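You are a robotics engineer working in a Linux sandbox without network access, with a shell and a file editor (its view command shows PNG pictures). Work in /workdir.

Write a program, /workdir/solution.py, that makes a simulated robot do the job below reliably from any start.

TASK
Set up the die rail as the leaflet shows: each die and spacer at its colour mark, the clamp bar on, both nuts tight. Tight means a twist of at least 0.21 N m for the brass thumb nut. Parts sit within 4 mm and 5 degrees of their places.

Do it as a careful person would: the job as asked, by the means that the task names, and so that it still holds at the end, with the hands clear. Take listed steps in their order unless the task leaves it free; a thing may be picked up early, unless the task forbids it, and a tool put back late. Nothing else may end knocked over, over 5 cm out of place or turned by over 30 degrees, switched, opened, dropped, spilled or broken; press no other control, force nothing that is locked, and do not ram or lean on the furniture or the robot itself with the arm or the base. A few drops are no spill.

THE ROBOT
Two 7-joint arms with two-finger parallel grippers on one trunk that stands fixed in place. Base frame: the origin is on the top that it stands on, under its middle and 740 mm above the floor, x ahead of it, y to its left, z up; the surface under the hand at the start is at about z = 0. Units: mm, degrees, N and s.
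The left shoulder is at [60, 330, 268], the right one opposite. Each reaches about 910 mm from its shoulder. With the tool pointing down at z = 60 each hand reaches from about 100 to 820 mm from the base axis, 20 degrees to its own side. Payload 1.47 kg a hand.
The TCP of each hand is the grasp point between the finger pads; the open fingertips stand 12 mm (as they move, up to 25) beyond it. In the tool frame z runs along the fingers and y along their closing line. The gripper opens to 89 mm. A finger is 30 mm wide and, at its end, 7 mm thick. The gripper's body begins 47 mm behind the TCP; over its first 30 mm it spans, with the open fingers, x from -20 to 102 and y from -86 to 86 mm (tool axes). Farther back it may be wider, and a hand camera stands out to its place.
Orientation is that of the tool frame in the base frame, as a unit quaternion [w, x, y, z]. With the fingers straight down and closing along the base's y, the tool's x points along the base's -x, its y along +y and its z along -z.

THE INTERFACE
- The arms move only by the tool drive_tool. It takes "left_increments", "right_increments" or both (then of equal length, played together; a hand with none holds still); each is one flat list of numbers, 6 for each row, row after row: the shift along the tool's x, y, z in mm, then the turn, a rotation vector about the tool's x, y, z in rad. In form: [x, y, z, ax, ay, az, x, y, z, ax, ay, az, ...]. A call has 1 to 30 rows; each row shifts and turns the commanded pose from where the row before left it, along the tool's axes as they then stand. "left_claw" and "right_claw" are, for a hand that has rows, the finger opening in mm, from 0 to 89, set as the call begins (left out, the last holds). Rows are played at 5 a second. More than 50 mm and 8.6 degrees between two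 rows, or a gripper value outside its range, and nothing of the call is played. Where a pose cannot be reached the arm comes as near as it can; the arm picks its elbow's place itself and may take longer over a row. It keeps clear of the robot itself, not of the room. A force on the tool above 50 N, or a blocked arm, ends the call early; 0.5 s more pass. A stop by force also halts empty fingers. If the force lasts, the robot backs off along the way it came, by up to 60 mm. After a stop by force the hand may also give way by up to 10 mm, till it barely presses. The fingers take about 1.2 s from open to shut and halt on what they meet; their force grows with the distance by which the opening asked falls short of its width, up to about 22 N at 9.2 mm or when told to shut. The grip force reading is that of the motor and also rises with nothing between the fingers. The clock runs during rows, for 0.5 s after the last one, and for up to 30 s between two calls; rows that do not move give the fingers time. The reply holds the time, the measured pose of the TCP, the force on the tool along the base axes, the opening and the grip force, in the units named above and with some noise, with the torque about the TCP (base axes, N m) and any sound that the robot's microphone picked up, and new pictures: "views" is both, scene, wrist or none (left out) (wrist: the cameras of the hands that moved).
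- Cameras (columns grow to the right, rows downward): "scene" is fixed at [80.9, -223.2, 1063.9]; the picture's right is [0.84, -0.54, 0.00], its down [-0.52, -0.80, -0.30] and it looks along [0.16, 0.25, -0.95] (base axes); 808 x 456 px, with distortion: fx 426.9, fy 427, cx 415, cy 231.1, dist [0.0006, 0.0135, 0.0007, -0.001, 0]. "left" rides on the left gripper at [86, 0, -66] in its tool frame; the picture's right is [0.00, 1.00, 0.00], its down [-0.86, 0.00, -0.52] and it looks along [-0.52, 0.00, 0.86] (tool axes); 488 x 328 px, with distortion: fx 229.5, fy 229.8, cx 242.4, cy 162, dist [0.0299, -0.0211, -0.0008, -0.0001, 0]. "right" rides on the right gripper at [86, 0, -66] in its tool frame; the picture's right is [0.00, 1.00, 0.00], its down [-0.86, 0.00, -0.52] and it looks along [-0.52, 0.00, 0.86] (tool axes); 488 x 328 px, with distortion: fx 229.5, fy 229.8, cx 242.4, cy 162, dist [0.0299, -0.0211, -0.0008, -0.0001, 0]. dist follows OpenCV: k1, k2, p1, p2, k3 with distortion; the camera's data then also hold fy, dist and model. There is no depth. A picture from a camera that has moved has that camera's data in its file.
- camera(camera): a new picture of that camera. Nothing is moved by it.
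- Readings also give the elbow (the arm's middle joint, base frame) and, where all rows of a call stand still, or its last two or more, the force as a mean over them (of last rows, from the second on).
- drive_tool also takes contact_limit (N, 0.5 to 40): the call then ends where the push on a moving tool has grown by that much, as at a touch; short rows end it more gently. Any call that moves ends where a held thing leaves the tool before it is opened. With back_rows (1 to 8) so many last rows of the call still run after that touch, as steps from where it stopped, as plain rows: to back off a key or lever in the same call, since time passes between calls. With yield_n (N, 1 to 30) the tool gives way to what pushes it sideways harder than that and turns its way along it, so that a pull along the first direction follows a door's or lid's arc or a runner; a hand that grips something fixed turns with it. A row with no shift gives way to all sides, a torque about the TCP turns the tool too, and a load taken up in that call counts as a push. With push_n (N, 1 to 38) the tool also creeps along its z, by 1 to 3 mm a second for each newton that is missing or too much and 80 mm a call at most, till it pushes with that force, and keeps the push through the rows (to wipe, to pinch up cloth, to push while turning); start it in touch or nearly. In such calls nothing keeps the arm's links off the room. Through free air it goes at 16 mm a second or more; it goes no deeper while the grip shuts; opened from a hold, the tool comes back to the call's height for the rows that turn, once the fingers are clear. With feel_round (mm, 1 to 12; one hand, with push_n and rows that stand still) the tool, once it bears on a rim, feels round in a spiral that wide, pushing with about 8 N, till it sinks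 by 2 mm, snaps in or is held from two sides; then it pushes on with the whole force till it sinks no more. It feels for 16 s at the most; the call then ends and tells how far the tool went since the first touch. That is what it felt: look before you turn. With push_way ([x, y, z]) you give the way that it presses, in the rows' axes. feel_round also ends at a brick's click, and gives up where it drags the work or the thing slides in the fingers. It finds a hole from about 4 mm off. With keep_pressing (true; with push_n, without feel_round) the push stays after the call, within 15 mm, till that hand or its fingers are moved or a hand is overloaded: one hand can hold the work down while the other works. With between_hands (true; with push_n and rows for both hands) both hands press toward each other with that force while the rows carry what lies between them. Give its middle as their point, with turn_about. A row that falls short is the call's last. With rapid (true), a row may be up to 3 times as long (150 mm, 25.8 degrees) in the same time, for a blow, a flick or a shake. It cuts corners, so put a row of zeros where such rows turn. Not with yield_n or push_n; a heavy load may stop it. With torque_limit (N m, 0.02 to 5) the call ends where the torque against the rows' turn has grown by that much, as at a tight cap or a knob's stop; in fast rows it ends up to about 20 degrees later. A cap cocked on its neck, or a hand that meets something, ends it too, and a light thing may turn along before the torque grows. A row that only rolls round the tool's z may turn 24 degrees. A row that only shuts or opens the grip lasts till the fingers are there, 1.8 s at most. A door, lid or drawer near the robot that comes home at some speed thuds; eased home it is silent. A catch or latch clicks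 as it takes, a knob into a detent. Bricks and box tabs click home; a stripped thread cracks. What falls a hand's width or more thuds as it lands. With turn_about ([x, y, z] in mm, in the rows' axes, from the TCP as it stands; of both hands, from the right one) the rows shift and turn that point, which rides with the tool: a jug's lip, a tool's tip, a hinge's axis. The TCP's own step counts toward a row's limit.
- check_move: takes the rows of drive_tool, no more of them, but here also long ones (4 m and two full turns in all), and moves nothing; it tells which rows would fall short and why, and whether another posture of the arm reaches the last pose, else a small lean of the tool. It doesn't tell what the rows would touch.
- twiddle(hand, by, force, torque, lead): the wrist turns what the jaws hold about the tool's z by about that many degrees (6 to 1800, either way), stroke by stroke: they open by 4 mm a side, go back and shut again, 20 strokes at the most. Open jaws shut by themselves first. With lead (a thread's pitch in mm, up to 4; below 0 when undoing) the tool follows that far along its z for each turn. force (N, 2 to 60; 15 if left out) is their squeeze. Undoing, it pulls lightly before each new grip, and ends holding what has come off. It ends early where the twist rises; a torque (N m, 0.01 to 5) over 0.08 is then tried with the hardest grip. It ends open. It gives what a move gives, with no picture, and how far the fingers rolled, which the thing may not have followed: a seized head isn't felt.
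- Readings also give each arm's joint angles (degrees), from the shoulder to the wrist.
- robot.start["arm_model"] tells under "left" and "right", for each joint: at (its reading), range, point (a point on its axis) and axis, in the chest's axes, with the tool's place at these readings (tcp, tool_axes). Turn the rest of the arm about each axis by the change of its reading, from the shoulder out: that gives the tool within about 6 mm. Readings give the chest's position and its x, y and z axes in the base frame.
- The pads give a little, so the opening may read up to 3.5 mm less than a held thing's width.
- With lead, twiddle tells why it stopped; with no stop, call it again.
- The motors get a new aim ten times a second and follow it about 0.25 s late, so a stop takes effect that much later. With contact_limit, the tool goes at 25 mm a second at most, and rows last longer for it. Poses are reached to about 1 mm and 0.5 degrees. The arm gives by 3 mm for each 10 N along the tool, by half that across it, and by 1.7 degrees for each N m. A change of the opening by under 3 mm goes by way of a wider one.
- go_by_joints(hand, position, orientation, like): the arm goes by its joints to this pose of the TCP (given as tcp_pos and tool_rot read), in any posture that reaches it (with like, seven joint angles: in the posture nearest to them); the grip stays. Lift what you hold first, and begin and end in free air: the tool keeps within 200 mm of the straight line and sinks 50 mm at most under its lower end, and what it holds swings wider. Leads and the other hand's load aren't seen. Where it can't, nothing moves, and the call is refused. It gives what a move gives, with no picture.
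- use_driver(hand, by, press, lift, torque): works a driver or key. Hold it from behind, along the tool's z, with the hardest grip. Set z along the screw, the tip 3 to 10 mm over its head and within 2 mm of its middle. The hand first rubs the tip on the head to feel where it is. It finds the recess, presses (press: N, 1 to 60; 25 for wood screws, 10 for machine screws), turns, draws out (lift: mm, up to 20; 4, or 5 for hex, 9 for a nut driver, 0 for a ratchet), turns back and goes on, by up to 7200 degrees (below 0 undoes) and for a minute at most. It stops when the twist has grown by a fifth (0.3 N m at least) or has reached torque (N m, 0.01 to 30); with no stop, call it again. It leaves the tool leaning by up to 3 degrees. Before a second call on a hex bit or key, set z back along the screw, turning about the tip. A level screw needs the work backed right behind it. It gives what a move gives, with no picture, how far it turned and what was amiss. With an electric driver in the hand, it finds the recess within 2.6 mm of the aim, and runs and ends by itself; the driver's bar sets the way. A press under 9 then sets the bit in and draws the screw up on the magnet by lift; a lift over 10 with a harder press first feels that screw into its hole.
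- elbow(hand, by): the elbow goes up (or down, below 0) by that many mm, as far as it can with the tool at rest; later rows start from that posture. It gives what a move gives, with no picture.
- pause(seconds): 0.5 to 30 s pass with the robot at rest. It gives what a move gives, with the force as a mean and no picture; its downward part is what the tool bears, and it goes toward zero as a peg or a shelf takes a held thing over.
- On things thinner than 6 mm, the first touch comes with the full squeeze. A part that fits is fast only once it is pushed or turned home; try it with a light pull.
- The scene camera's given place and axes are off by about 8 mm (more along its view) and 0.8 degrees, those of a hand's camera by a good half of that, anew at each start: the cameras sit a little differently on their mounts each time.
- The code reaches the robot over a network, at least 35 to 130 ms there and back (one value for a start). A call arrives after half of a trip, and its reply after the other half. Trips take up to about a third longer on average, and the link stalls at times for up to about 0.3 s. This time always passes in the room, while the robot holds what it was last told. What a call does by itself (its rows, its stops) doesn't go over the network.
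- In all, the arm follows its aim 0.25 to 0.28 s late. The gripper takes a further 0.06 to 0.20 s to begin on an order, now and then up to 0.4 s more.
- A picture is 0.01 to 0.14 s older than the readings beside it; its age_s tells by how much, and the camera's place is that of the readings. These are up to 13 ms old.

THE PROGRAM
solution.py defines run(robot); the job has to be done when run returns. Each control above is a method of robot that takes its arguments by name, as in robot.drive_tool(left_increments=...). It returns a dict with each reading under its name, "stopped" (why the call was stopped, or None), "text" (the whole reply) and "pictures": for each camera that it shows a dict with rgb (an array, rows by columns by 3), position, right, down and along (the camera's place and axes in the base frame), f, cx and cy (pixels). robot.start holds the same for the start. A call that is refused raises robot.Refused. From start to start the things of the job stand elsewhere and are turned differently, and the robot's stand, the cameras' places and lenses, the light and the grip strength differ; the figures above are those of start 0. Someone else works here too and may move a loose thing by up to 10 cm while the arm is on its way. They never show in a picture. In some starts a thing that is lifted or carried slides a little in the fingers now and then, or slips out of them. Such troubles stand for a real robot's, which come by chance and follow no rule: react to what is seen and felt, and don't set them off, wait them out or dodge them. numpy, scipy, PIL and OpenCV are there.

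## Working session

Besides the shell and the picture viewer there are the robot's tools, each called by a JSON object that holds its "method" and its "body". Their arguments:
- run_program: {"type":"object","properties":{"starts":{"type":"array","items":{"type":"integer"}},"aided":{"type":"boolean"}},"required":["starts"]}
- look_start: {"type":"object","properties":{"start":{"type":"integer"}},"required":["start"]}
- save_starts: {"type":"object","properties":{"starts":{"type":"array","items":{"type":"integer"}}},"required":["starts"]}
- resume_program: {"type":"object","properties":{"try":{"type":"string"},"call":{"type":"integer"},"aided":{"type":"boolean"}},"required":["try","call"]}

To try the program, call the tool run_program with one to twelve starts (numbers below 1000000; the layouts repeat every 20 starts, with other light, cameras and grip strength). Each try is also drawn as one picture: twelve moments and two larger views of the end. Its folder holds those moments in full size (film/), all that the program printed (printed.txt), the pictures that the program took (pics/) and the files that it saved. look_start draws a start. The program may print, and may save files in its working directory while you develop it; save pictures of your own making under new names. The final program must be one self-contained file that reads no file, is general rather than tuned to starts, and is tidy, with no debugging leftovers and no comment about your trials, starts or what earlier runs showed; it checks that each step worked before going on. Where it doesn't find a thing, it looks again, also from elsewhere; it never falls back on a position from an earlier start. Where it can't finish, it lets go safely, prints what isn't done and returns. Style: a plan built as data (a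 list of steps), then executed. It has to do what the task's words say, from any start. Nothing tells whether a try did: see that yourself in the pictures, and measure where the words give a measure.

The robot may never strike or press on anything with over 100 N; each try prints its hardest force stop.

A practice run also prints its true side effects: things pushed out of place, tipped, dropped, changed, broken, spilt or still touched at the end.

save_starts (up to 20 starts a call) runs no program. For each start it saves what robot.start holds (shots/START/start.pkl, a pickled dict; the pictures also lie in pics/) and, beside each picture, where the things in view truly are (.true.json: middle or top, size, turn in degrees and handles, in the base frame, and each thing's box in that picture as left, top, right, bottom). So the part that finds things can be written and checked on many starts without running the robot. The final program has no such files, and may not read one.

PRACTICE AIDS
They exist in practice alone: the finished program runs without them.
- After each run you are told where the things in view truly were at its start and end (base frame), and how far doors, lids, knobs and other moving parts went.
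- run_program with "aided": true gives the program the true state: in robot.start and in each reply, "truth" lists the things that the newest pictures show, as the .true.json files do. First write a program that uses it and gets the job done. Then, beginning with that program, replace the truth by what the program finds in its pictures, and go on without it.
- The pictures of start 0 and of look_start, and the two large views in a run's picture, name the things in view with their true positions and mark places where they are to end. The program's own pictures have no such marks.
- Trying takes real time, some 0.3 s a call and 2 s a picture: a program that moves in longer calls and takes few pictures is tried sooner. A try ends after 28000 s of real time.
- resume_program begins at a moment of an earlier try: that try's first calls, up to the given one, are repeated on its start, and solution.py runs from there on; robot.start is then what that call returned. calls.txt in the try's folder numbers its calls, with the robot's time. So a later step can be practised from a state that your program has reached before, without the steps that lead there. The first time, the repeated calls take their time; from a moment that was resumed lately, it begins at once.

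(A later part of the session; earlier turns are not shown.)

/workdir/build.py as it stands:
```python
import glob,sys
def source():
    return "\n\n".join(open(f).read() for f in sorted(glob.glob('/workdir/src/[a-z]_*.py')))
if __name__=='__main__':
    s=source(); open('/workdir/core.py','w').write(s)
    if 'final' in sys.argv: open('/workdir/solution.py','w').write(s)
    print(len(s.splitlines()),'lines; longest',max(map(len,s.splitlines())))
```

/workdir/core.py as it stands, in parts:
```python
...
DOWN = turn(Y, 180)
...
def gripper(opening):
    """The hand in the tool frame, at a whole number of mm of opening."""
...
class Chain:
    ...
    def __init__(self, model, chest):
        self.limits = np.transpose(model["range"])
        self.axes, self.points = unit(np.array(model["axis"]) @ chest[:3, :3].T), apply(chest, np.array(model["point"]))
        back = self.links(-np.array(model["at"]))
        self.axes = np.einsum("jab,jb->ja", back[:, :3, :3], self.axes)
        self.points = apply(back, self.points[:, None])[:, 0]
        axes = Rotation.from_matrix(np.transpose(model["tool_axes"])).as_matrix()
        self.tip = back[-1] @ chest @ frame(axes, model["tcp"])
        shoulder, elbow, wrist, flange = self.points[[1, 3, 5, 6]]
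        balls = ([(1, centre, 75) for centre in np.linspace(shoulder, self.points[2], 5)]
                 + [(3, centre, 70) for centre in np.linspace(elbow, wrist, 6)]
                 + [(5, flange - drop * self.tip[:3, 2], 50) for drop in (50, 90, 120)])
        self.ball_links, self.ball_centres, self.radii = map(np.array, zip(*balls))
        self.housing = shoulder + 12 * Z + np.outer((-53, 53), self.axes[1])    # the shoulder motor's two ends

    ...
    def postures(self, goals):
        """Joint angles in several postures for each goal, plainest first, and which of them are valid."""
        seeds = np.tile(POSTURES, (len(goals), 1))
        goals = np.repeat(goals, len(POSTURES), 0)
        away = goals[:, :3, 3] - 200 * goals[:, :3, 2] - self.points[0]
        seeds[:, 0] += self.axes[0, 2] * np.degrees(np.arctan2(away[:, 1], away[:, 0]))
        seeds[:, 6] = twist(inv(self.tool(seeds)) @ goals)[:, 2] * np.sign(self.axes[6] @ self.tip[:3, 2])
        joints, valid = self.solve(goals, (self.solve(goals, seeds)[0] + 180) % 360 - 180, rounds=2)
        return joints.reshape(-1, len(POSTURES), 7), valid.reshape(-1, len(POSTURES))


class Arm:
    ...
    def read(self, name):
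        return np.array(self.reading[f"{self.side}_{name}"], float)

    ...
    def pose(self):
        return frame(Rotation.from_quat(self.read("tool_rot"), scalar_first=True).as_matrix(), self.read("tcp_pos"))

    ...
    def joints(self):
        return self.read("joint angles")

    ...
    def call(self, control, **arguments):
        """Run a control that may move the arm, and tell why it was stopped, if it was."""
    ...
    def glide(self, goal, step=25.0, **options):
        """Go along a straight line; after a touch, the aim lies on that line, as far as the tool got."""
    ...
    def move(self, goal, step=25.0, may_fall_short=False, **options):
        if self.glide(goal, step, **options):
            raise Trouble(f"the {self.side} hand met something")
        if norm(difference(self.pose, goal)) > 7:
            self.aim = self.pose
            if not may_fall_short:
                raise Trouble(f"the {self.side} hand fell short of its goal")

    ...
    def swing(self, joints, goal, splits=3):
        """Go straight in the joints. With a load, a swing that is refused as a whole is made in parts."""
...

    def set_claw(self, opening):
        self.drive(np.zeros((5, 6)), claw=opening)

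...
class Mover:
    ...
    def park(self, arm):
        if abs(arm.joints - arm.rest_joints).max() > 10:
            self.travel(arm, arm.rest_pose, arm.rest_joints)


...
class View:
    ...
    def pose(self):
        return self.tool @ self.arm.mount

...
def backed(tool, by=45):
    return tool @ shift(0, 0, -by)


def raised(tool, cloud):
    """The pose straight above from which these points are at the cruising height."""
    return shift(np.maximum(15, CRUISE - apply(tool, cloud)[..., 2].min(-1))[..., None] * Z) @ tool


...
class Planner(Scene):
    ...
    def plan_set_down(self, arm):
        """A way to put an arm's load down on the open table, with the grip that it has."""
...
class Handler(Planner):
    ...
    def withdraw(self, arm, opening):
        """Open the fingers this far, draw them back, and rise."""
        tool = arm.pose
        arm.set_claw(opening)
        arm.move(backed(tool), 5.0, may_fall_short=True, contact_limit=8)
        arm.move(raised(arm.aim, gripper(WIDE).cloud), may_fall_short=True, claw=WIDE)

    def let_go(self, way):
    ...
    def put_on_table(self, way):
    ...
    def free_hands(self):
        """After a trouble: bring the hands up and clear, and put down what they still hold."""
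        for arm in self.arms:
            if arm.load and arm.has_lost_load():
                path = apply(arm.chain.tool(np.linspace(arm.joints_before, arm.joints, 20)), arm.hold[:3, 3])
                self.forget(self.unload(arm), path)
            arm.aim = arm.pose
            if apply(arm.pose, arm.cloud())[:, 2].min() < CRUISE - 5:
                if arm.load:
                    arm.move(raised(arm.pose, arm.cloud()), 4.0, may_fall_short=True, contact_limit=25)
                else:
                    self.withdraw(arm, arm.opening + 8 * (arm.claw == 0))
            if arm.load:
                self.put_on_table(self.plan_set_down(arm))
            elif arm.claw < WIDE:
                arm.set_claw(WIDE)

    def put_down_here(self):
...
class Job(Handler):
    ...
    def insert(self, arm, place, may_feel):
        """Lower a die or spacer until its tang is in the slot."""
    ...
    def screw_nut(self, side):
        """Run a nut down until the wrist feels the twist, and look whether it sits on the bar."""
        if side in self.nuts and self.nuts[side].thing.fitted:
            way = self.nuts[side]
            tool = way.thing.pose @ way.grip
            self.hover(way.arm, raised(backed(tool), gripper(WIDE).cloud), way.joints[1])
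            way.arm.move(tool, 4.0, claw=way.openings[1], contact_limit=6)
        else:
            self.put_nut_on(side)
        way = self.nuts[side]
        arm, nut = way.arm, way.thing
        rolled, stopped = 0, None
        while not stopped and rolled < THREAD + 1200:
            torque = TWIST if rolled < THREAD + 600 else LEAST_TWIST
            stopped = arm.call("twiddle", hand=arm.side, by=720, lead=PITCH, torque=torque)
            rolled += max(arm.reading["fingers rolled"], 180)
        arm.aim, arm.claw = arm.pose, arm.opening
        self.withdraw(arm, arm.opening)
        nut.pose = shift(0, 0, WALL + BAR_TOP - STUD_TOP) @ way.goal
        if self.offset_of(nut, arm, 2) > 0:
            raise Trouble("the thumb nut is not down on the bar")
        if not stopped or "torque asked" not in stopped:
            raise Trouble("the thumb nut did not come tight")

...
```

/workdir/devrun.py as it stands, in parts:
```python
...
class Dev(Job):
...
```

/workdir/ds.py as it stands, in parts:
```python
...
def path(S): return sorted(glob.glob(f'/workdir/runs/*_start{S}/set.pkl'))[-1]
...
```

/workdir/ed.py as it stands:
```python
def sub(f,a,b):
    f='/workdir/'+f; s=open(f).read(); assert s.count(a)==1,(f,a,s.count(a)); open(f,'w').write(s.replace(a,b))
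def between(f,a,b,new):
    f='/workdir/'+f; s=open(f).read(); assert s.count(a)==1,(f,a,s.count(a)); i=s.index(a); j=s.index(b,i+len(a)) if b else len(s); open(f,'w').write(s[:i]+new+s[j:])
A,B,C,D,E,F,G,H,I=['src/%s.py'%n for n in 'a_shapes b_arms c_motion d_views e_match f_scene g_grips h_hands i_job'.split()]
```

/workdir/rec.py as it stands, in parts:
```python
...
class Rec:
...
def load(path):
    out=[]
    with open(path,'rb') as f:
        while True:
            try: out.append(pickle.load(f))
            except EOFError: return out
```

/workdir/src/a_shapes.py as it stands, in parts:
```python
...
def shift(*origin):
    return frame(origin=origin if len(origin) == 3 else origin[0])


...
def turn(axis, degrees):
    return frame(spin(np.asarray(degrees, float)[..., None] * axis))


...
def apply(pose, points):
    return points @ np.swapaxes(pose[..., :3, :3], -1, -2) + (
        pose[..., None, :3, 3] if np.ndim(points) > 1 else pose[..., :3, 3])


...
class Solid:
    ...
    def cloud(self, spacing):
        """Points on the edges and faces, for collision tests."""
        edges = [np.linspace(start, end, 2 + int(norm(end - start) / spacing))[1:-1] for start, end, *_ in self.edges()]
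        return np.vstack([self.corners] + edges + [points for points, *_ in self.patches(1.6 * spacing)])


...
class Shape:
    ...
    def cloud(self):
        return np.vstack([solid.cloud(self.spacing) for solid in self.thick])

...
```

```bash
cd /workdir; cat > t41.py <<'E'
import sys,glob,numpy as np,rec
np.set_printoptions(precision=0,suppress=True,linewidth=200)
for d in sorted(sum([glob.glob('runs/%s_start*'%n) for n in sys.argv[1:]],[])):
    try: L=rec.load(d+'/rec.pkl')
    except Exception as e: continue
    prev=None; line=''
    for name,kw,r in L:
        if name=='twiddle' and isinstance(r,dict):
            h=kw['hand']
            if pn!='twiddle':
                if line: print(line)
                line='%s %s q0 %s ez %.0f |'%(d[5:],h[0],np.array(prev[h+'_joint angles'])[[2,4,6]],prev[h+'_elbow'][2])
            q=r[h+'_joint angles']; line+=' (%.0f %.0f ez%.0f r%.0f %s)'%(q[2],q[6],r[h+'_elbow'][2],r['fingers rolled'],(r['stopped'] or '')[:12])
        if isinstance(r,dict) and 'left_elbow' in r: prev=r; pn=name
    print(line)
E
python3 t41.py 037 039
```

```text
037_start42 r q0 [ 2. -1. 98.] ez 445 | (1 98 ez444 r720 ) (1 99 ez444 r720 ) (1 100 ez444 r720 ) (-3 117 ez440 r10 the twist at)
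037_start42 r q0 [  2.   1. -46.] ez 568 | (30 128 ez564 r720 ) (33 127 ez564 r720 ) (34 126 ez563 r720 ) (39 157 ez564 r21 the twist at)
037_start61 r q0 [  2.  -1. -21.] ez 479 | (-15 152 ez477 r720 ) (-10 154 ez473 r720 ) (-8 154 ez473 r720 ) (22 8 ez467 r11 the twist at)
037_start61 r q0 [  1.   0. -82.] ez 567 | (32 86 ez561 r720 ) (32 86 ez562 r720 ) (34 86 ez563 r720 ) (35 93 ez558 r1 the twist at)
037_start66 r q0 [  4.  -2. -16.] ez 490 | (-12 157 ez486 r720 ) (-10 159 ez488 r720 ) (-11 159 ez484 r720 ) (20 13 ez480 r11 the twist at)
037_start66 l q0 [  3.  -2. -80.] ez 524 | (32 -68 ez519 r720 ) (37 -65 ez516 r720 ) (39 -63 ez516 r720 ) (38 -58 ez515 r46 the twist at)

037_start71 r q0 [  3.   0. -68.] ez 559 | (18 113 ez560 r720 ) (24 114 ez560 r720 ) (25 114 ez560 r720 ) (25 133 ez560 r11 the twist at)
037_start71 r q0 [ -1.  -0. -42.] ez 547 | (29 121 ez538 r720 ) (29 121 ez540 r720 ) (27 123 ez543 r720 ) (31 141 ez539 r10 the twist at)
037_start72 r q0 [-0. -0. 99.] ez 438 | (-0 100 ez438 r720 ) (-0 101 ez432 r720 ) (-0 101 ez427 r720 ) (-6 131 ez429 r20 the twist at)
037_start72 l q0 [  3.  -3. -87.] ez 534 | (38 -74 ez528 r720 ) (40 -73 ez528 r720 ) (40 -73 ez526 r720 ) (39 -68 ez528 r44 the twist at)


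039_start48 l q0 [  2.   2. -52.] ez 569 | (11 -17 ez564 r500 )
039_start48 l q0 [  0.   0. -50.] ez 566 | (7 -52 ez562 r720 ) (10 -52 ez563 r720 ) (3 -106 ez565 r255 the twist at)
039_start48 l q0 [  3.  -2. -22.] ez 462 | (17 -17 ez461 r720 ) (44 -144 ez434 r500 )
039_start48 l q0 [  1.  -1. -22.] ez 458 | (16 -15 ez457 r720 ) (21 -28 ez456 r228 the twist at)
039_start49 r q0 [ 3.  1. 91.] ez 560 | (18 51 ez558 r500 )
039_start49 r q0 [ 4. -0. 92.] ez 559 | (20 93 ez558 r720 ) (24 94 ez554 r720 ) (25 96 ez555 r191 the twist at)
039_start49 l q0 [ 62. -58. -57.] ez 333 | (30 -66 ez360 r720 ) (19 -31 ez364 r500 )
039_start49 l q0 [ 63. -59. -57.] ez 329 | (30 -66 ez360 r720 ) (27 -76 ez361 r227 the twist at)
039_start50 r q0 [ 2.  0. 95.] ez 506 | (-1 93 ez506 r720 ) (0 94 ez504 r720 ) (-75 176 ez398 r273 the arm has )
039_start50 r q0 [ 0. -0. 95.] ez 504 | (10 35 ez502 r454 the twist at)
039_start50 l q0 [ 2. -2.  7.] ez 498 | (48 -152 ez469 r720 ) (50 -150 ez459 r720 ) (51 -149 ez460 r720 ) (22 -3 ez485 r11 the twist at)
039_start53 r q0 [  3.  -2. -83.] ez 504 | (-5 94 ez504 r720 ) (-5 94 ez505 r720 ) (-6 94 ez505 r720 ) (-9 113 ez503 r11 the twist at)
039_start53 l q0 [ 2. -0. 95.] ez 493 | (35 -69 ez476 r720 ) (35 -69 ez477 r720 ) (35 -70 ez473 r720 ) (41 -98 ez470 r21 the twist at)
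039_start55 r q0 [  4.  -3. -84.] ez 502 | (-4 93 ez498 r720 ) (-1 95 ez502 r720 ) (7 53 ez496 r689 the twist at)
039_start55 l q0 [  2.  -1. -24.] ez 496 | (18 -17 ez492 r720 ) (23 -14 ez496 r720 ) (24 -14 ez493 r720 ) (28 -30 ez489 r11 the twist at)
039_start56 r q0 [  3.  -2. -21.] ez 440 | (-15 152 ez439 r720 ) (-12 154 ez442 r720 ) (-12 155 ez440 r720 ) (23 -14 ez429 r44 the twist at)
039_start56 l q0 [ 4. -1.  1.] ez 536 | (51 -160 ez521 r720 ) (57 -157 ez511 r720 ) (57 -156 ez508 r720 ) (31 -20 ez528 r20 the twist at)
```

```bash
cd /workdir; cat > e1.py <<'E'
from ed import *
sub(B,'''    def set_claw(self, opening):
''','''    def unwind(self, elbow_height):
        """A wrist that runs into its limit drags the elbow down: roll it back, and lift the elbow again."""
        self.aim = self.pose
        self.glide(self.aim @ turn(Z, -0.7 * self.joints[6] * self.chain.wrist_sense))
        sunk = float(elbow_height - self.read("elbow")[2])
        if sunk > 20:
            self.call("elbow", hand=self.side, by=sunk)
        self.aim = self.pose

    def set_claw(self, opening):
''')
sub(B,'''        shoulder, elbow, wrist, flange = self.points[[1, 3, 5, 6]]
''','''        self.wrist_sense = np.sign(self.axes[6] @ self.tip[:3, 2])
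        shoulder, elbow, wrist, flange = self.points[[1, 3, 5, 6]]
''')
sub(B,'''[:, 2] * np.sign(self.axes[6] @ self.tip[:3, 2])
''','''[:, 2] * self.wrist_sense
''')
sub(H,'''        """Open the fingers this far, draw them back, and rise."""
        tool = arm.pose
        arm.set_claw(opening)
        arm.move(backed(tool), 5.0, may_fall_short=True, contact_limit=8)
        arm.move(raised(arm.aim, gripper(WIDE).cloud), may_fall_short=True, claw=WIDE)
''','''        """Open the fingers this far, draw them back, and rise; once they are clear they open wide."""
        tool = arm.pose
        arm.set_claw(opening)
        arm.move(backed(tool), 5.0, may_fall_short=True, contact_limit=8)
        is_clear = norm((arm.pose - tool)[:3, 3]) > 30
        arm.move(raised(arm.aim, gripper(WIDE).cloud), may_fall_short=True, claw=WIDE if is_clear else None)
''')
sub(H,'''            if apply(arm.pose, arm.cloud())[:, 2].min() < CRUISE - 5:
                if arm.load:
                    arm.move(raised(arm.pose, arm.cloud()), 4.0, may_fall_short=True, contact_limit=25)
                else:
                    self.withdraw(arm, arm.opening + 8 * (arm.claw == 0))
            if arm.load:
                self.put_on_table(self.plan_set_down(arm))
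            elif arm.claw < WIDE:
                arm.set_claw(WIDE)
''','''            is_low = apply(arm.pose, arm.cloud())[:, 2].min() < CRUISE - 5
            if arm.load:
                if is_low:
                    arm.move(raised(arm.pose, arm.cloud()), 4.0, may_fall_short=True, contact_limit=25)
                self.put_on_table(self.plan_set_down(arm))
            elif is_low:
                self.withdraw(arm, arm.opening + 8 * (arm.claw == 0))
            elif arm.claw < WIDE:
                arm.set_claw(WIDE)
''')
sub(I,'''        rolled, stopped = 0, None
''','''        rolled, stopped, elbow_height = 0, None, arm.read("elbow")[2]
''')
sub(I,'''        arm.aim, arm.claw = arm.pose, arm.opening
        self.withdraw(arm, arm.opening)
''','''        arm.aim, opening = arm.pose, max(arm.opening, way.width + 7)
        if abs(arm.joints[6]) > 168:
            arm.set_claw(opening)
            arm.unwind(elbow_height)
        self.withdraw(arm, opening)
''')
E
python3 e1.py; head -30 src/a_shapes.py; grep -n "field" src/*.py; grep -n "twidd" runs/039_start50/log.txt | cut -c1-330; python3 - <<'E'
import sys; sys.path.insert(0,'/workdir')
import pickle
s=pickle.load(open('/workdir/shots/0/start.pkl','rb'))
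print(s['arm_model']['left']['range'])
E
```

```text
"""Set up the die rail: seat six dies and two spacers, lay the clamp bar on, tighten both nuts.

The hand cameras are calibrated on the rail's colour marks. Every thing is then found by matching
its known shape in several pictures, and grips and paths are checked against those shapes.
Units are mm, degrees and N; a pose is a 4 x 4 matrix in the base frame.
"""
import itertools
from contextlib import suppress
from dataclasses import dataclass, field, replace
from functools import cached_property, lru_cache

import cv2
import numpy as np
from numpy.linalg import inv, norm
from scipy.optimize import least_squares
from scipy.sparse.csgraph import dijkstra
from scipy.spatial.transform import Rotation


class Trouble(Exception):
    """A step did not work as planned; it may be tried again."""


class Refusal(Trouble):
    """The robot did not accept a call, and nothing moved."""


# ---------------------------------------------------------------- poses

X, Y, Z = np.eye(3)
src/a_shapes.py:9:from dataclasses import dataclass, field, replace
434:  618 t999 [0.0+43.6] twidd r by=720 lead=1.25 torque=0.28 -> [299.7, 176.4, 76.3] F[0.1, -0.2, 0.6] w41.8 g0.2   t: 999.1
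435:  619 t1051 [0.0+44.4] twidd r by=720 lead=1.25 torque=0.28 -> [299.4, 176.7, 73.1] F[0.4, 0.1, -0.6] w41.8 g0.0   t: 1051.3
436:  620 t1093 [0.0+33.7] twidd r by=720 lead=1.25 torque=0.28 -> [299.5, 176.6, 71.7] F[0.0, -0.4, 0.0] w29.8 g28.3  the arm has no room for the strokes t: 1093.3
453:  634 t1160 [0.0+52.1] twidd r by=720 lead=1.25 torque=0.28 -> [299.5, 177.0, 76.4] F[-0.4, -0.6, 0.1] w42.1 g0.1  the twist at the wrist rose to the torque asked for t: 1160.0
478:  654 t1256 [0.0+41.4] twidd l by=720 lead=1.25 torque=0.28 -> [299.6, -196.7, 77.0] F[0.8, 0.5, 0.7] w42.0 g0.1   t: 1255.8
479:  655 t1307 [0.0+44.6] twidd l by=720 lead=1.25 torque=0.28 -> [299.0, -197.2, 74.5] F[-0.7, 1.1, -0.2] w42.0 g0.1   t: 1307.0
480:  656 t1358 [0.0+52.1] twidd l by=720 lead=1.25 torque=0.28 -> [299.1, -196.3, 70.5] F[0.3, 0.8, 0.3] w42.0 g0.1   t: 1357.9
481:  657 t1379 [0.0+39.9] twidd l by=720 lead=1.25 torque=0.28 -> [299.2, -197.2, 70.3] F[-0.2, -0.8, -0.8] w42.0 g0.1  the twist at the wrist rose to the torque asked for t: 1378.8
[[-175.0, 175.0], [-116.0, 118.0], [-175.0, 175.0], [-3.0, 181.0], [-175.0, 175.0], [-95.0, 178.0], [-175.0, 175.0]]
```

```bash
cd /workdir; sed -i 's/from dataclasses import dataclass, field, replace/from dataclasses import dataclass, replace/' src/a_shapes.py; python3 build.py; cat > solution.py <<'E'
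import sys; sys.path.insert(0,'/workdir')
from devrun import *
def run(robot):
    r=rec.Rec(robot); job=Dev(r); L,R=job.arms
    job.park(R); job.park(L)
    for A,q in (R,np.array([63.7,23.2,1.1,103.6,-0.4,53.2,94.6])),(L,np.array([63.7,23.2,1.1,103.6,-0.4,53.2,-94.6])):
        if A is L:
            goal=shift(300,-190,150)@DOWN; js,ok=A.chain.postures(goal[None]); q=js[0,0].copy(); q[6]=-94.6
        def show(t,s): print(t,s,A.joints,A.read('elbow'),A.pose[:3,3])
        A.swing(q,A.chain.tool(q)); A.move(shift(0,0,-30)@A.aim,claw=30); show('start',A.chain.wrist_sense); ez=A.read('elbow')[2]
        for a in (80,50,30): show('turn',A.glide(A.aim@turn(Z,a),7))
        if abs(A.joints[6])>168: A.unwind(ez); show('unwound','')
        job.withdraw(A,40); show('withdrawn',A.opening)
        A.swing(A.rest_joints,A.rest_pose)
E
```

```text
1852 lines; longest 120
```

{"method": "run_program", "body": {"starts": [50], "aided": true}}

```text
start 50: the program ran to its end; ended at 64 s after 24 calls; force stops 0; side effects: none; picture: runs/042_start50/film.png
truly, at the start (base frame, mm): green-marked die middle [190.0, 312.0, 26.0], turned -73.0 degrees; gap spacer middle [347.0, 295.0, 30.0], turned -90.0 degrees; purple-marked die middle [522.0, 364.0, 26.0], turned -105.0 degrees; white-marked die middle [454.0, 373.0, 26.0], turned 102.0 degrees; yellow-marked die middle [183.0, -138.0, 26.0], turned 110.0 degrees; blue-marked die middle [252.0, -398.0, 26.0], turned -160.0 degrees; gap spacer middle [402.0, -417.0, 20.0], turned 179.0 degrees; red-marked die middle [468.0, -186.0, 26.0], turned -89.0 degrees; clamp bar middle [401.0, 40.0, 36.0], turned 87.0 degrees; brass thumb nut middle [460.0, 142.0, 11.0], turned 172.0 degrees; brass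 thumb nut middle [460.0, -27.0, 17.0], turned -91.0 degrees; die block middle [385.0, -315.0, 10.0], turned -90.0 degrees; leaflet middle [609.0, 2.0, 133.0], turned -90.0 degrees; bar rest middle [431.0, 9.0, 8.0], turned -91.0 degrees; die block middle [385.0, 295.0, 10.0], turned -90.0 degrees
truly, at the end (base frame, mm): green-marked die middle [190.0, 312.0, 26.0], turned -73.0 degrees; gap spacer middle [347.0, 295.0, 30.0], turned -90.0 degrees; purple-marked die middle [522.0, 364.0, 26.0], turned -105.0 degrees; white-marked die middle [454.0, 373.0, 26.0], turned 102.0 degrees; yellow-marked die middle [183.0, -138.0, 26.0], turned 110.0 degrees; blue-marked die middle [252.0, -398.0, 26.0], turned -160.0 degrees; gap spacer middle [402.0, -417.0, 20.0], turned 179.0 degrees; red-marked die middle [468.0, -186.0, 26.0], turned -89.0 degrees; clamp bar middle [401.0, 40.0, 36.0], turned 87.0 degrees; brass thumb nut middle [460.0, 142.0, 11.0], turned 172.0 degrees; brass thumb nut middle [460.0, -27.0, 17.0], turned -91.0 degrees; die block middle [385.0, -315.0, 10.0], turned -90.0 degrees
start 1.0 [ 62.5  25.8   2.2 105.   -0.9  49.3  95. ] [ 139.  -174.1  509.8] [300.5 176.4  97.7]
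turn None [ 74.2  26.2 -10.7 105.1   6.6  49.3 169.8] [ 117.9 -162.8  509.8] [299.1 176.6  96.5]
turn None [121.6  59.2 -76.6 100.8  61.1  73.  175.1] [-33.7 -82.2 408.4] [298.5 177.   97.2]
turn None [121.5  59.1 -76.5 100.8  61.   72.9 175.1] [-29.6 -82.7 407.5] [298.9 176.7  97.1]
unwound  [ 86.8  28.3 -25.1 104.5  15.4  50.5  78.4] [  92.3 -147.9  501.8] [299.5 177.6  96.4]
withdrawn 88.9 [ 87.4  23.3 -26.3 101.2  12.1  58.1  80.4] [  91.7 -170.8  518.8] [300.8 177.6 156.1]
start -1.0 [ 62.1  25.8   3.6 100.6  -2.   53.8 -93.4] [140.7 173.  508.3] [ 299.6 -189.2  121. ]
turn None [  50.8   26.8   16.8  100.9   -9.3   53.6 -168.4] [160.3 183.5 506.7] [ 299.5 -189.7  119.3]
turn None [  11.2   89.1  103.5   94.5  -88.1  103.4 -175. ] [333.4 223.  284.9] [ 299.1 -191.1  120. ]
turn None [  11.2   89.1  103.5   94.5  -88.1  103.4 -175. ] [333.4 223.  284.9] [ 299.1 -191.   119.7]
unwound  [ 37.   30.3  33.3  99.7 -19.6  56.  -80.9] [189.3 194.9 500.3] [ 300.7 -190.   119.8]
withdrawn 88.7 [ 35.7  25.8  35.6  95.9 -16.6  63.6 -82.8] [176.1 208.7 515.1] [ 299.2 -189.6  180.2]
```

```bash
cd /workdir; printf "import sys; sys.path.insert(0,'/workdir')\nfrom devrun import *\ndef run(robot): play(robot)\n" > solution.py; df -h /workdir | tail -1; du -sh runs
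```

```text
/dev/vda        252G   15G   67G  19% /
14G	runs
```

{"method": "run_program", "body": {"starts": [80,83,94,97,99,85,87,88], "aided": true}}

```text
start 80: the program ran to its end; ended at 1297 s after 507 calls; force stops 0; side effects: none; picture: runs/043_start80/film.png
truly, at the start (base frame, mm): green-marked die middle [136.0, 125.0, 26.0], turned 169.0 degrees; gap spacer middle [302.0, 349.0, 30.0], turned -94.0 degrees; purple-marked die middle [377.0, 343.0, 36.0], turned -94.0 degrees; white-marked die middle [446.0, 220.0, 26.0], turned -54.0 degrees; yellow-marked die middle [308.0, -404.0, 26.0], turned 15.0 degrees; blue-marked die middle [285.0, -309.0, 36.0], turned -86.0 degrees; gap spacer middle [459.0, -400.0, 20.0], turned -177.0 degrees; red-marked die middle [562.0, -326.0, 26.0], turned -180.0 degrees; clamp bar middle [429.0, -23.0, 36.0], turned -92.0 degrees; brass thumb nut middle [496.0, 48.0, 11.0], turned 37.0 degrees; brass thumb nut middle [495.0, -133.0, 11.0], turned -1.0 degrees; die block middle [322.0, -307.0, 10.0], turned -86.0 degrees; bar rest middle [458.0, -24.0, 8.0], turned -92.0 degrees; leaflet middle [629.0, -10.0, 133.0], turned -90.0 degrees; die block middle [339.0, 346.0, 10.0], turned -94.0 degrees
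truly, at the end (base frame, mm): green-marked die middle [325.0, -41.0, 40.0], turned 90.0 degrees; gap spacer middle [325.0, 41.0, 34.0], turned -90.0 degrees; purple-marked die middle [325.0, -141.0, 40.0], turned -90.0 degrees; white-marked die middle [325.0, 69.0, 40.0], turned -90.0 degrees; yellow-marked die middle [325.0, -104.0, 40.0], turned 90.0 degrees; blue-marked die middle [325.0, 111.0, 40.0], turned -90.0 degrees; gap spacer middle [325.0, -74.0, 34.0], turned -90.0 degrees; red-marked die middle [325.0, 1.0, 40.0], turned -90.0 degrees; clamp bar middle [299.0, -11.0, 54.0], turned -90.0 degrees; brass thumb nut middle [299.0, 177.0, 50.0], turned 22.0 degrees; brass thumb nut middle [299.0, -197.0, 50.0], turned -38.0 degrees; die block middle [339.0, 346.0, 10.0], turned -94.0 degrees; die block middle [322.0, -307.0, 10.0], turned -86.0 degrees
7 seat (6,) trouble: the yellow die slipped out of the fingers
done 1763

start 83: the program ran to its end; ended at 1151 s after 430 calls; force stops 0; side effects: none; picture: runs/043_start83/film.png
truly, at the start (base frame, mm): green-marked die middle [262.0, 327.0, 25.0], turned -31.0 degrees; gap spacer middle [275.0, 466.0, 20.0], turned 91.0 degrees; purple-marked die middle [419.0, 518.0, 26.0], turned 69.0 degrees; white-marked die middle [522.0, 501.0, 26.0], turned 169.0 degrees; yellow-marked die middle [157.0, -43.0, 26.0], turned -19.0 degrees; blue-marked die middle [244.0, -244.0, 36.0], turned -94.0 degrees; gap spacer middle [335.0, -305.0, 19.0], turned 176.0 degrees; red-marked die middle [475.0, -139.0, 26.0], turned -103.0 degrees; clamp bar middle [388.0, 67.0, 22.0], turned 86.0 degrees; brass thumb nut middle [494.0, 234.0, 11.0], turned 119.0 degrees; brass thumb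 nut middle [479.0, 28.0, 17.0], turned -94.0 degrees; leaflet middle [629.0, 90.0, 133.0], turned -90.0 degrees; bar rest middle [453.0, 65.0, 8.0], turned -94.0 degrees; die block middle [385.0, 396.0, 10.0], turned -90.0 degrees; die block middle [282.0, -246.0, 10.0], turned -94.0 degrees
truly, at the end (base frame, mm): green-marked die middle [325.0, 59.0, 40.0], turned 90.0 degrees; gap spacer middle [325.0, 141.0, 34.0], turned 90.0 degrees; purple-marked die middle [325.0, -41.0, 40.0], turned -90.0 degrees; white-marked die middle [325.0, 169.0, 40.0], turned -90.0 degrees; yellow-marked die middle [325.0, -4.0, 40.0], turned 90.0 degrees; blue-marked die middle [325.0, 211.0, 40.0], turned -90.0 degrees; gap spacer middle [325.0, 26.0, 34.0], turned -90.0 degrees; red-marked die middle [325.0, 101.0, 40.0], turned -90.0 degrees; clamp bar middle [299.0, 89.0, 54.0], turned 90.0 degrees; brass thumb nut middle [300.0, 277.0, 50.0], turned 148.0 degrees; brass thumb nut middle [300.0, -97.0, 50.0], turned -161.0 degrees; die block middle [385.0, 396.0, 10.0], turned -90.0 degrees
done 1641

start 94: the program ran to its end; ended at 1310 s after 655 calls; force stops 0; side effects: none; picture: runs/043_start94/film.png
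truly, at the start (base frame, mm): green-marked die middle [229.0, 425.0, 26.0], turned 149.0 degrees; gap spacer middle [295.0, 282.0, 19.0], turned 23.0 degrees; purple-marked die middle [355.0, 406.0, 24.0], turned -106.0 degrees; white-marked die middle [357.0, 465.0, 26.0], turned 19.0 degrees; yellow-marked die middle [47.0, -218.0, 26.0], turned -154.0 degrees; blue-marked die middle [428.0, -339.0, 26.0], turned 141.0 degrees; gap spacer middle [361.0, -198.0, 20.0], turned -123.0 degrees; red-marked die middle [576.0, -271.0, 26.0], turned 69.0 degrees; clamp bar middle [363.0, 44.0, 36.0], turned -88.0 degrees; brass thumb nut middle [433.0, 38.0, 17.0], turned 61.0 degrees; brass thumb nut middle [427.0, -89.0, 11.0], turned -36.0 degrees; leaflet middle [579.0, 40.0, 133.0], turned -90.0 degrees; die block middle [335.0, 344.0, 10.0], turned -90.0 degrees; bar rest middle [392.0, 45.0, 8.0], turned -88.0 degrees; die block middle [335.0, -265.0, 10.0], turned -90.0 degrees
truly, at the end (base frame, mm): green-marked die middle [275.0, 9.0, 40.0], turned 90.0 degrees; gap spacer middle [275.0, 91.0, 34.0], turned -90.0 degrees; purple-marked die middle [275.0, -91.0, 40.0], turned 89.0 degrees; white-marked die middle [275.0, 119.0, 40.0], turned 90.0 degrees; yellow-marked die middle [275.0, -54.0, 40.0], turned -90.0 degrees; blue-marked die middle [275.0, 162.0, 40.0], turned -90.0 degrees; gap spacer middle [275.0, -24.0, 34.0], turned -90.0 degrees; red-marked die middle [275.0, 51.0, 40.0], turned -90.0 degrees; clamp bar middle [248.0, 39.0, 54.0], turned -90.0 degrees; brass thumb nut middle [249.0, 227.0, 50.0], turned 47.0 degrees; brass thumb nut middle [249.0, -147.0, 50.0], turned -93.0 degrees; die block middle [335.0, 344.0, 10.0], turned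 -90.0 degrees
done 1854

start 97: the program ran to its end; ended at 1377 s after 578 calls; force stops 0; side effects: none; picture: runs/043_start97/film.png
truly, at the start (base frame, mm): green-marked die middle [197.0, 321.0, 26.0], turned 129.0 degrees; gap spacer middle [383.0, 330.0, 20.0], turned 161.0 degrees; purple-marked die middle [470.0, 318.0, 26.0], turned 68.0 degrees; white-marked die middle [575.0, 404.0, 26.0], turned -127.0 degrees; yellow-marked die middle [250.0, -305.0, 26.0], turned 176.0 degrees; blue-marked die middle [347.0, -215.0, 36.0], turned -90.0 degrees; gap spacer middle [419.0, -311.0, 20.0], turned -33.0 degrees; red-marked die middle [481.0, -129.0, 26.0], turned 109.0 degrees; clamp bar middle [406.0, 88.0, 36.0], turned -89.0 degrees; brass thumb nut middle [498.0, 144.0, 12.0], turned -80.0 degrees; brass thumb nut middle [474.0, 0.0, 11.0], turned 116.0 degrees; die block middle [385.0, -215.0, 10.0], turned -90.0 degrees; leaflet middle [638.0, -17.0, 133.0], turned -90.0 degrees; die block middle [385.0, 395.0, 10.0], turned -90.0 degrees; bar rest middle [435.0, 88.0, 8.0], turned -89.0 degrees
truly, at the end (base frame, mm): green-marked die middle [325.0, 59.0, 40.0], turned -90.0 degrees; gap spacer middle [325.0, 141.0, 34.0], turned 90.0 degrees; purple-marked die middle [325.0, -41.0, 40.0], turned 90.0 degrees; white-marked die middle [325.0, 169.0, 40.0], turned -90.0 degrees; yellow-marked die middle [325.0, -4.0, 40.0], turned -90.0 degrees; blue-marked die middle [325.0, 212.0, 40.0], turned -90.0 degrees; gap spacer middle [325.0, 26.0, 34.0], turned 90.0 degrees; red-marked die middle [325.0, 101.0, 40.0], turned 90.0 degrees; clamp bar middle [298.0, 89.0, 54.0], turned -90.0 degrees; brass thumb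 nut middle [299.0, 277.0, 50.0], turned 17.0 degrees; brass thumb nut middle [299.0, -97.0, 50.0], turned 81.0 degrees; die block middle [385.0, 395.0, 10.0], turned -90.0 degrees
5 seat (4,) trouble: the green die slipped out of the fingers
done 1891

start 99: the program ran to its end; ended at 1425 s after 867 calls; force stops 0; side effects: none; picture: runs/043_start99/film.png
truly, at the start (base frame, mm): gap spacer middle [220.0, 275.0, 15.0], turned 87.0 degrees; purple-marked die middle [380.0, 277.0, 24.0], turned -140.0 degrees; white-marked die middle [382.0, 460.0, 26.0], turned -3.0 degrees; blue-marked die middle [294.0, -198.0, 24.0], turned -161.0 degrees; gap spacer middle [343.0, -359.0, 20.0], turned -14.0 degrees; red-marked die middle [454.0, -370.0, 26.0], turned -112.0 degrees; clamp bar middle [360.0, 40.0, 36.0], turned -90.0 degrees; brass thumb nut middle [435.0, 54.0, 17.0], turned 58.0 degrees; brass thumb nut middle [413.0, -71.0, 11.0], turned 34.0 degrees; bar rest middle [389.0, 40.0, 8.0], turned -90.0 degrees; leaflet middle [586.0, 15.0, 133.0], turned -90.0 degrees; die block middle [335.0, -266.0, 10.0], turned -90.0 degrees; die block middle [335.0, 345.0, 10.0], turned -90.0 degrees
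truly, at the end (base frame, mm): green-marked die middle [275.0, 9.0, 40.0], turned -90.0 degrees; gap spacer middle [275.0, -24.0, 34.0], turned 90.0 degrees; purple-marked die middle [275.0, -91.0, 40.0], turned -90.0 degrees; white-marked die middle [275.0, 119.0, 40.0], turned 90.0 degrees; yellow-marked die middle [275.0, -54.0, 40.0], turned 90.0 degrees; blue-marked die middle [275.0, 161.0, 40.0], turned -90.0 degrees; gap spacer middle [275.0, 91.0, 34.0], turned 90.0 degrees; red-marked die middle [275.0, 51.0, 40.0], turned 90.0 degrees; clamp bar middle [249.0, 39.0, 54.0], turned -90.0 degrees; brass thumb nut middle [249.0, 227.0, 50.0], turned 59.0 degrees; brass thumb nut middle [249.0, -147.0, 50.0], turned -5.0 degrees; die block middle [335.0, 345.0, 10.0], turned -90.0 degrees
4 seat (3,) trouble: no longer in its place: red die
done 1991

start 85: the program ran to its end; ended at 1347 s after 607 calls; force stops 0; side effects: none; picture: runs/043_start85/film.png
truly, at the start (base frame, mm): gap spacer middle [279.0, 381.0, 20.0], turned 117.0 degrees; purple-marked die middle [395.0, 346.0, 24.0], turned -18.0 degrees; white-marked die middle [586.0, 308.0, 26.0], turned 50.0 degrees; yellow-marked die middle [136.0, -213.0, 26.0], turned -103.0 degrees; blue-marked die middle [342.0, -342.0, 36.0], turned -90.0 degrees; gap spacer middle [413.0, -408.0, 19.0], turned -160.0 degrees; red-marked die middle [563.0, -276.0, 26.0], turned -71.0 degrees; clamp bar middle [426.0, -38.0, 36.0], turned -91.0 degrees; brass thumb nut middle [494.0, 87.0, 11.0], turned 16.0 degrees; brass thumb nut middle [477.0, -118.0, 11.0], turned -94.0 degrees; bar rest middle [455.0, -38.0, 8.0], turned -91.0 degrees; leaflet middle [629.0, -3.0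, 133.0], turned -90.0 degrees; die block middle [379.0, 283.0, 10.0], turned -91.0 degrees; die block middle [379.0, -342.0, 10.0], turned -90.0 degrees
truly, at the end (base frame, mm): green-marked die middle [325.0, -41.0, 40.0], turned 90.0 degrees; gap spacer middle [325.0, 42.0, 34.0], turned 90.0 degrees; purple-marked die middle [325.0, -141.0, 40.0], turned -90.0 degrees; white-marked die middle [325.0, 69.0, 40.0], turned 90.0 degrees; yellow-marked die middle [325.0, -104.0, 40.0], turned 90.0 degrees; blue-marked die middle [325.0, 112.0, 40.0], turned -90.0 degrees; gap spacer middle [325.0, -74.0, 34.0], turned -90.0 degrees; red-marked die middle [325.0, 1.0, 40.0], turned -90.0 degrees; clamp bar middle [299.0, -11.0, 54.0], turned -90.0 degrees; brass thumb nut middle [299.0, 177.0, 50.0], turned 34.0 degrees; brass thumb nut middle [299.0, -197.0, 50.0], turned -131.0 degrees; die block middle [379.0, -342.0, 10.0], turned -89.0 degrees
done 1900

start 87: the program ran to its end; ended at 1334 s after 547 calls; force stops 0; side effects: none; picture: runs/043_start87/film.png
truly, at the start (base frame, mm): green-marked die middle [211.0, 179.0, 26.0], turned -54.0 degrees; gap spacer middle [262.0, 239.0, 15.0], turned -96.0 degrees; purple-marked die middle [331.0, 344.0, 36.0], turned -94.0 degrees; white-marked die middle [451.0, 260.0, 26.0], turned -112.0 degrees; yellow-marked die middle [100.0, -177.0, 26.0], turned -40.0 degrees; blue-marked die middle [300.0, -270.0, 20.0], turned 25.0 degrees; gap spacer middle [464.0, -347.0, 30.0], turned -85.0 degrees; red-marked die middle [416.0, -252.0, 26.0], turned -147.0 degrees; clamp bar middle [419.0, -2.0, 36.0], turned -93.0 degrees; brass thumb nut middle [491.0, 107.0, 11.0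], turned -143.0 degrees; brass thumb nut middle [465.0, 45.0, 17.0], turned 64.0 degrees; bar rest middle [448.0, -3.0, 8.0], turned -93.0 degrees; leaflet middle [629.0, -10.0, 133.0], turned -90.0 degrees; die block middle [294.0, 347.0, 10.0], turned -94.0 degrees; die block middle [426.0, -350.0, 10.0], turned -85.0 degrees
truly, at the end (base frame, mm): green-marked die middle [325.0, -41.0, 40.0], turned -90.0 degrees; gap spacer middle [325.0, -74.0, 34.0], turned -90.0 degrees; purple-marked die middle [325.0, -141.0, 40.0], turned -90.0 degrees; white-marked die middle [325.0, 69.0, 40.0], turned -90.0 degrees; yellow-marked die middle [325.0, -104.0, 40.0], turned -90.0 degrees; blue-marked die middle [325.0, 111.0, 40.0], turned 90.0 degrees; gap spacer middle [325.0, 41.0, 34.0], turned -90.0 degrees; red-marked die middle [325.0, 1.0, 40.0], turned -90.0 degrees; clamp bar middle [299.0, -9.0, 54.0], turned -90.0 degrees; brass thumb nut middle [299.0, 177.0, 50.0], turned -156.0 degrees; brass thumb nut middle [299.0, -197.0, 50.0], turned -3.0 degrees; die block middle [294.0, 347.0, 10.0], turned -94.0 degrees; die block middle [426.0, -350.0, 10.0], turned -85.0 degrees
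6 seat (5,) trouble: no longer in its place: spacer
done 1843

start 88: the program ran to its end; ended at 1339 s after 429 calls; force stops 0; side effects: none; picture: runs/043_start88/film.png
truly, at the start (base frame, mm): green-marked die middle [204.0, 180.0, 26.0], turned -44.0 degrees; gap spacer middle [347.0, 183.0, 20.0], turned -153.0 degrees; purple-marked die middle [457.0, 269.0, 36.0], turned -99.0 degrees; white-marked die middle [476.0, 185.0, 26.0], turned 26.0 degrees; yellow-marked die middle [295.0, -430.0, 24.0], turned 18.0 degrees; blue-marked die middle [263.0, -492.0, 26.0], turned 40.0 degrees; gap spacer middle [395.0, -456.0, 20.0], turned -11.0 degrees; red-marked die middle [581.0, -323.0, 26.0], turned 147.0 degrees; clamp bar middle [416.0, -14.0, 36.0], turned -91.0 degrees; brass thumb nut middle [494.0, -40.0, 17.0], turned -109.0 degrees; brass thumb nut middle [469.0, -192.0, 11.0], turned -104.0 degrees; leaflet middle [629.0, -60.0, 133.0], turned -90.0 degrees; bar rest middle [445.0, -14.0, 8.0], turned -91.0 degrees; die block middle [385.0, -365.0, 10.0], turned -90.0 degrees; die block middle [420.0, 275.0, 10.0], turned -99.0 degrees
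truly, at the end (base frame, mm): green-marked die middle [325.0, -91.0, 40.0], turned -90.0 degrees; gap spacer middle [325.0, -9.0, 34.0], turned -90.0 degrees; purple-marked die middle [325.0, -191.0, 40.0], turned -90.0 degrees; white-marked die middle [325.0, 19.0, 40.0], turned 90.0 degrees; yellow-marked die middle [325.0, -154.0, 40.0], turned 90.0 degrees; blue-marked die middle [325.0, 61.0, 40.0], turned 90.0 degrees; gap spacer middle [325.0, -124.0, 34.0], turned 90.0 degrees; red-marked die middle [325.0, -49.0, 40.0], turned -90.0 degrees; clamp bar middle [298.0, -59.0, 54.0], turned -90.0 degrees; brass thumb nut middle [299.0, 127.0, 50.0], turned -104.0 degrees; brass thumb nut middle [299.0, -247.0, 50.0], turned -154.0 degrees; die block middle [385.0, -365.0, 10.0], turned -90.0 degrees
1 seat (0,) trouble: no longer in its place: blue die
8 seat (7,) trouble: the purple die did not go into the slot
done 1828
```

```bash
cd /workdir; for d in runs/043_start*; do echo == $d; grep -E "TROUBLE|REFUSED|SLID|GONE|DRIFT|SECOND|\[\]" $d/log.txt | cut -c1-220; done; python3 t41.py 043
```

```text
== runs/043_start80
IDENT [ 460. -401.   21.] spacer -> []
IDENT [550. 152.  20.] spacer -> []
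IDENT [ 550. -140.   22.] spacer -> []
TROUBLE the yellow die slipped out of the fingers ['seat', 'fetch', 'take', 'take', 'move', 'glide', 'drive', 'call']
SLID rot [ 0.   -0.    0.09] shift [-0. -0.  0.] clamp bar at [428.5 -22.4 113.6] yaw -91.6 lean 0.2 | err [-0.5 -0.4 -0.4] dyaw 0.4 tilt 0
SLID rot [-0.    0.   -0.19] shift [0. 0. 0.] clamp bar at [299.5 -10.  113.7] yaw -89.7 lean 0.3 | err [-0.5  0.  -0.3] dyaw 0.3 tilt 0
== runs/043_start83
SLID rot [ 0.   -0.    0.22] shift [ 0. -0.  0.] clamp bar at [385.2  66.3 114.4] yaw -93.8 lean 0.2 | err [-0.8  0.3  0.4] dyaw 0.2 tilt 0
SLID rot [0.   0.   0.09] shift [ 0. -0. -0.] clamp bar at [300.2  89.4 113.3] yaw -90.2 lean 0.1 | err [0.2 0.4 0.3] dyaw -0.2 tilt 0
== runs/043_start85
SLID rot [-0.  0.  0.] shift [ 1.   0.  -2.1] yellow die at [ 324.8 -108.3  120.6] yaw 90.2 lean 0.1 | err [-0.2 -1.3  1.6] dyaw 0.2 tilt 0
SLID rot [-0.    0.   -0.24] shift [ 0. -0. -0.] clamp bar at [426.7 -39.2 112.7] yaw -90.9 lean 0.0 | err [-0.3 -0.2 -0.3] dyaw 0.1 tilt 0
SLID rot [-0.   -0.   -0.21] shift [0. 0. 0.] clamp bar at [300.4 -10.3 113.6] yaw -89.7 lean 0.3 | err [-0.6  0.7 -0.4] dyaw 0.3 tilt 0
== runs/043_start87
SLID rot [ 0. -4. -0.] shift [-1.41  0.   -0.6 ] spacer at [ 440.2 -518.8  109.1] yaw 117.1 lean 94.3 | err [0.2 1.2 2.1] dyaw -65.9 tilt 90
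GONE spacer at [ 440.5 -520.5   20.1] yaw -90.1 lean 0.0 | err [-0.5  0.5  0.1] dyaw -0.1 tilt 0 area 0.87 vote -0.99
TROUBLE no longer in its place: spacer ['seat', 'fetch', 'take', 'take', 'check_round']
SLID rot [-0.    0.   -0.05] shift [ 0. -0.  0.] clamp bar at [418.7  -1.8 113.4] yaw -92.8 lean 0.1 | err [-0.3  0.2 -0.6] dyaw 0.2 tilt 0
SLID rot [0.   0.   0.06] shift [ 0. -0.  0.] clamp bar at [299.4  -9.6 113.5] yaw -90.1 lean 0.3 | err [-0.6 -0.6 -0.5] dyaw -0.1 tilt 0
== runs/043_start88
GONE blue die at [ 262.8 -491.7   26.2] yaw -139.8 lean 0.0 | err [-5.2 58.3  0.2] dyaw -3.8 tilt 0 area 0.36 vote -0.85
TROUBLE no longer in its place: blue die ['seat', 'fetch', 'take', 'take', 'check_round']
OFFSET 0.0 SECOND LOOK spacer at [ 324.7 -124.2   34. ] yaw 90.0 lean 0.0 | err [-0.3 -0.2  0. ] dyaw -0.0 tilt 0
TROUBLE the purple die did not go into the slot ['seat', 'insert']
SLID rot [-0.   -0.   -0.75] shift [ 0. -0. -0.] clamp bar at [416.  -12.3 114.9] yaw -90.3 lean 0.0 | err [-0.  -0.3 -0.1] dyaw 0.7 tilt 0
SLID rot [ 0.   -0.    0.64] shift [ 0. -0.  0.] clamp bar at [300.  -59.8 113.3] yaw -90.6 lean 0.2 | err [-0.   0.2  0.3] dyaw 0.4 tilt 0
== runs/043_start94
SLID rot [ 0. -2.  0.] shift [ 0.28 -0.    2.95] green die at [275.5   5.7 115. ] yaw -89.7 lean 2.2 | err [ 0.5  0.7 -0. ] dyaw 0.3 tilt 1
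   REFUSED go_by_joints left position=[624.4, 296.2, 336.6] it found no way there; nothing moved [ 42. -12. -36. 130.  67.  10. -38.]
   REFUSED go_by_joints left position=[624.4, 296.2, 336.6] it found no way there; nothing moved [ 42. -12. -36. 130.  67.  10. -38.]
SLID rot [0.   0.   0.21] shift [0. 0. 0.] clamp bar at [361.3  43.8 113.4] yaw -88.6 lean 0.0 | err [-0.7 -0.2 -0.6] dyaw -0.6 tilt 0
SLID rot [-0.    0.   -0.31] shift [ 0.  0. -0.] clamp bar at [249.9  40.7 113.9] yaw -89.8 lean 0.1 | err [-0.1 -0.3 -0.1] dyaw 0.2 tilt 0
== runs/043_start97
TROUBLE the green die slipped out of the fingers ['seat', 'fetch', 'take', 'take', 'move', 'glide', 'drive', 'call']
SLID rot [ 0.  0. -0.] shift [-0.01  0.    9.7 ] spacer at [ 417.6 -311.3  103.7] yaw -33.0 lean 0.1 | err [ 0.6  0.7 -0.3] dyaw 0.0 tilt 4
SLID rot [-0.   -0.   -0.14] shift [-0.  0.  0.] clamp bar at [404.9  88.6 112.4] yaw -89.1 lean 0.2 | err [-0.1  0.6  0.4] dyaw -0.1 tilt 0
SLID rot [ 0.   -0.    0.26] shift [-0. -0.  0.] clamp bar at [299.7  91.1 113.7] yaw -90.1 lean 0.3 | err [-0.3  0.1  0.7] dyaw -0.1 tilt 0
== runs/043_start99
GONE red die at [ 453.9 -369.5   25.7] yaw 67.8 lean 0.0 | err [ 89.9 -24.5   1.7] dyaw 7.8 tilt 34 area 0.39 vote -0.93
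TROUBLE no longer in its place: red die ['seat', 'fetch', 'take', 'take', 'check_round']
   REFUSED go_by_joints right position=[460.1, -38.5, 319.2] it found no way there; nothing moved [ 24. -20.  16. 136. -32.  32. -67.]
   REFUSED go_by_joints right position=[495.7, -136.8, 307.7] it found no way there; nothing moved [-14. -31.  33. 147. -86.   3. -81.]
   REFUSED go_by_joints right position=[495.7, -136.8, 307.7] it found no way there; nothing moved [-14. -31.  33. 147. -86.   3. -81.]
SLID rot [ 0. -1.  0.] shift [ 2.39 -0.   -3.33] yellow die at [274.2 -60.6 121.7] yaw -89.9 lean 1.1 | err [ 0.2 -2.6  3.7] dyaw 0.1 tilt 0
SLID rot [ 0.   -0.    0.04] shift [-0.  0.  0.] clamp bar at [360.4  38.6 111.7] yaw -90.0 lean 0.0 | err [ 0.4 -0.4 -0.3] dyaw -0.0 tilt 0
SLID rot [0.  0.  0.3] shift [ 0. -0.  0.] clamp bar at [249.8  40.3 113.2] yaw -90.1 lean 0.3 | err [-0.2  0.3  0.2] dyaw -0.1 tilt 0
043_start80 r q0 [  4.  -2. -24.] ez 504 | (-11 150 ez502 r720 ) (-12 150 ez502 r720 ) (-13 150 ez503 r720 ) (11 25 ez502 r33 the twist at)
043_start80 l q0 [ 2. -2.  7.] ez 497 | (48 -152 ez467 r720 ) (51 -151 ez463 r720 ) (44 -110 ez470 r686 the twist at)
043_start83 r q0 [  3.  -2. -20.] ez 435 | (-16 151 ez432 r720 ) (-12 153 ez437 r720 ) (-11 154 ez437 r720 ) (21 -2 ez433 r1 the twist at)
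043_start83 l q0 [ 3.  0. -1.] ez 538 | (53 -161 ez521 r720 ) (58 -158 ez512 r720 ) (58 -158 ez509 r720 ) (32 -23 ez529 r20 the twist at)
043_start85 r q0 [  3.  -2. -54.] ez 504 | (-8 122 ez506 r720 ) (-8 123 ez505 r720 ) (-8 123 ez502 r720 ) (-11 139 ez501 r11 the twist at)
043_start85 l q0 [  2.  -2. -23.] ez 492 | (18 -16 ez485 r720 ) (22 -14 ez481 r720 ) (23 -15 ez482 r720 ) (26 -30 ez477 r11 the twist at)
043_start87 r q0 [  3.  -2. -24.] ez 502 | (-12 151 ez505 r720 ) (-13 150 ez503 r720 ) (-13 152 ez501 r720 ) (9 23 ez501 r33 the twist at)
043_start87 l q0 [  3.  -2. -27.] ez 497 | (19 -20 ez491 r720 ) (23 -18 ez490 r720 ) (24 -16 ez492 r720 ) (28 -35 ez488 r11 the twist at)
043_start88 l q0 [  2.   1. -80.] ez 564 | (4 -81 ez568 r720 ) (4 -82 ez564 r720 ) (4 -82 ez565 r720 ) (3 -89 ez566 r1 the twist at)
043_start88 l q0 [  2.  -1. -52.] ez 460 | (20 -43 ez455 r720 ) (24 -42 ez444 r720 ) (25 -42 ez439 r720 ) (26 -50 ez444 r1 the twist at)
043_start94 r q0 [  3.  -2. -16.] ez 491 | (-13 158 ez486 r720 ) (-11 159 ez487 r720 ) (-12 159 ez481 r720 ) (19 11 ez481 r11 the twist at)
043_start94 l q0 [  4.  -2. -51.] ez 529 | (28 -42 ez522 r720 ) (33 -40 ez521 r720 ) (35 -39 ez522 r720 ) (34 -33 ez520 r45 the twist at)
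043_start97 l q0 [ 2.  2. 71.] ez 547 | (-26 -94 ez539 r720 ) (-22 -97 ez541 r720 ) (-23 -98 ez542 r720 ) (-26 -113 ez542 r10 the twist at)
043_start97 l q0 [  4.  -2. -29.] ez 532 | (24 -23 ez532 r720 ) (29 -22 ez527 r720 ) (31 -23 ez525 r720 ) (36 -50 ez525 r20 the twist at)
043_start99 r q0 [  0.  -0. 102.] ez 488 | (3 104 ez484 r720 ) (1 103 ez483 r720 ) (2 104 ez481 r720 ) (-2 124 ez481 r11 the twist at)
043_start99 l q0 [ 3. -1.  9.] ez 525 | (50 -150 ez502 r720 ) (55 -148 ez496 r720 ) (51 -120 ez502 r686 the twist at)
```

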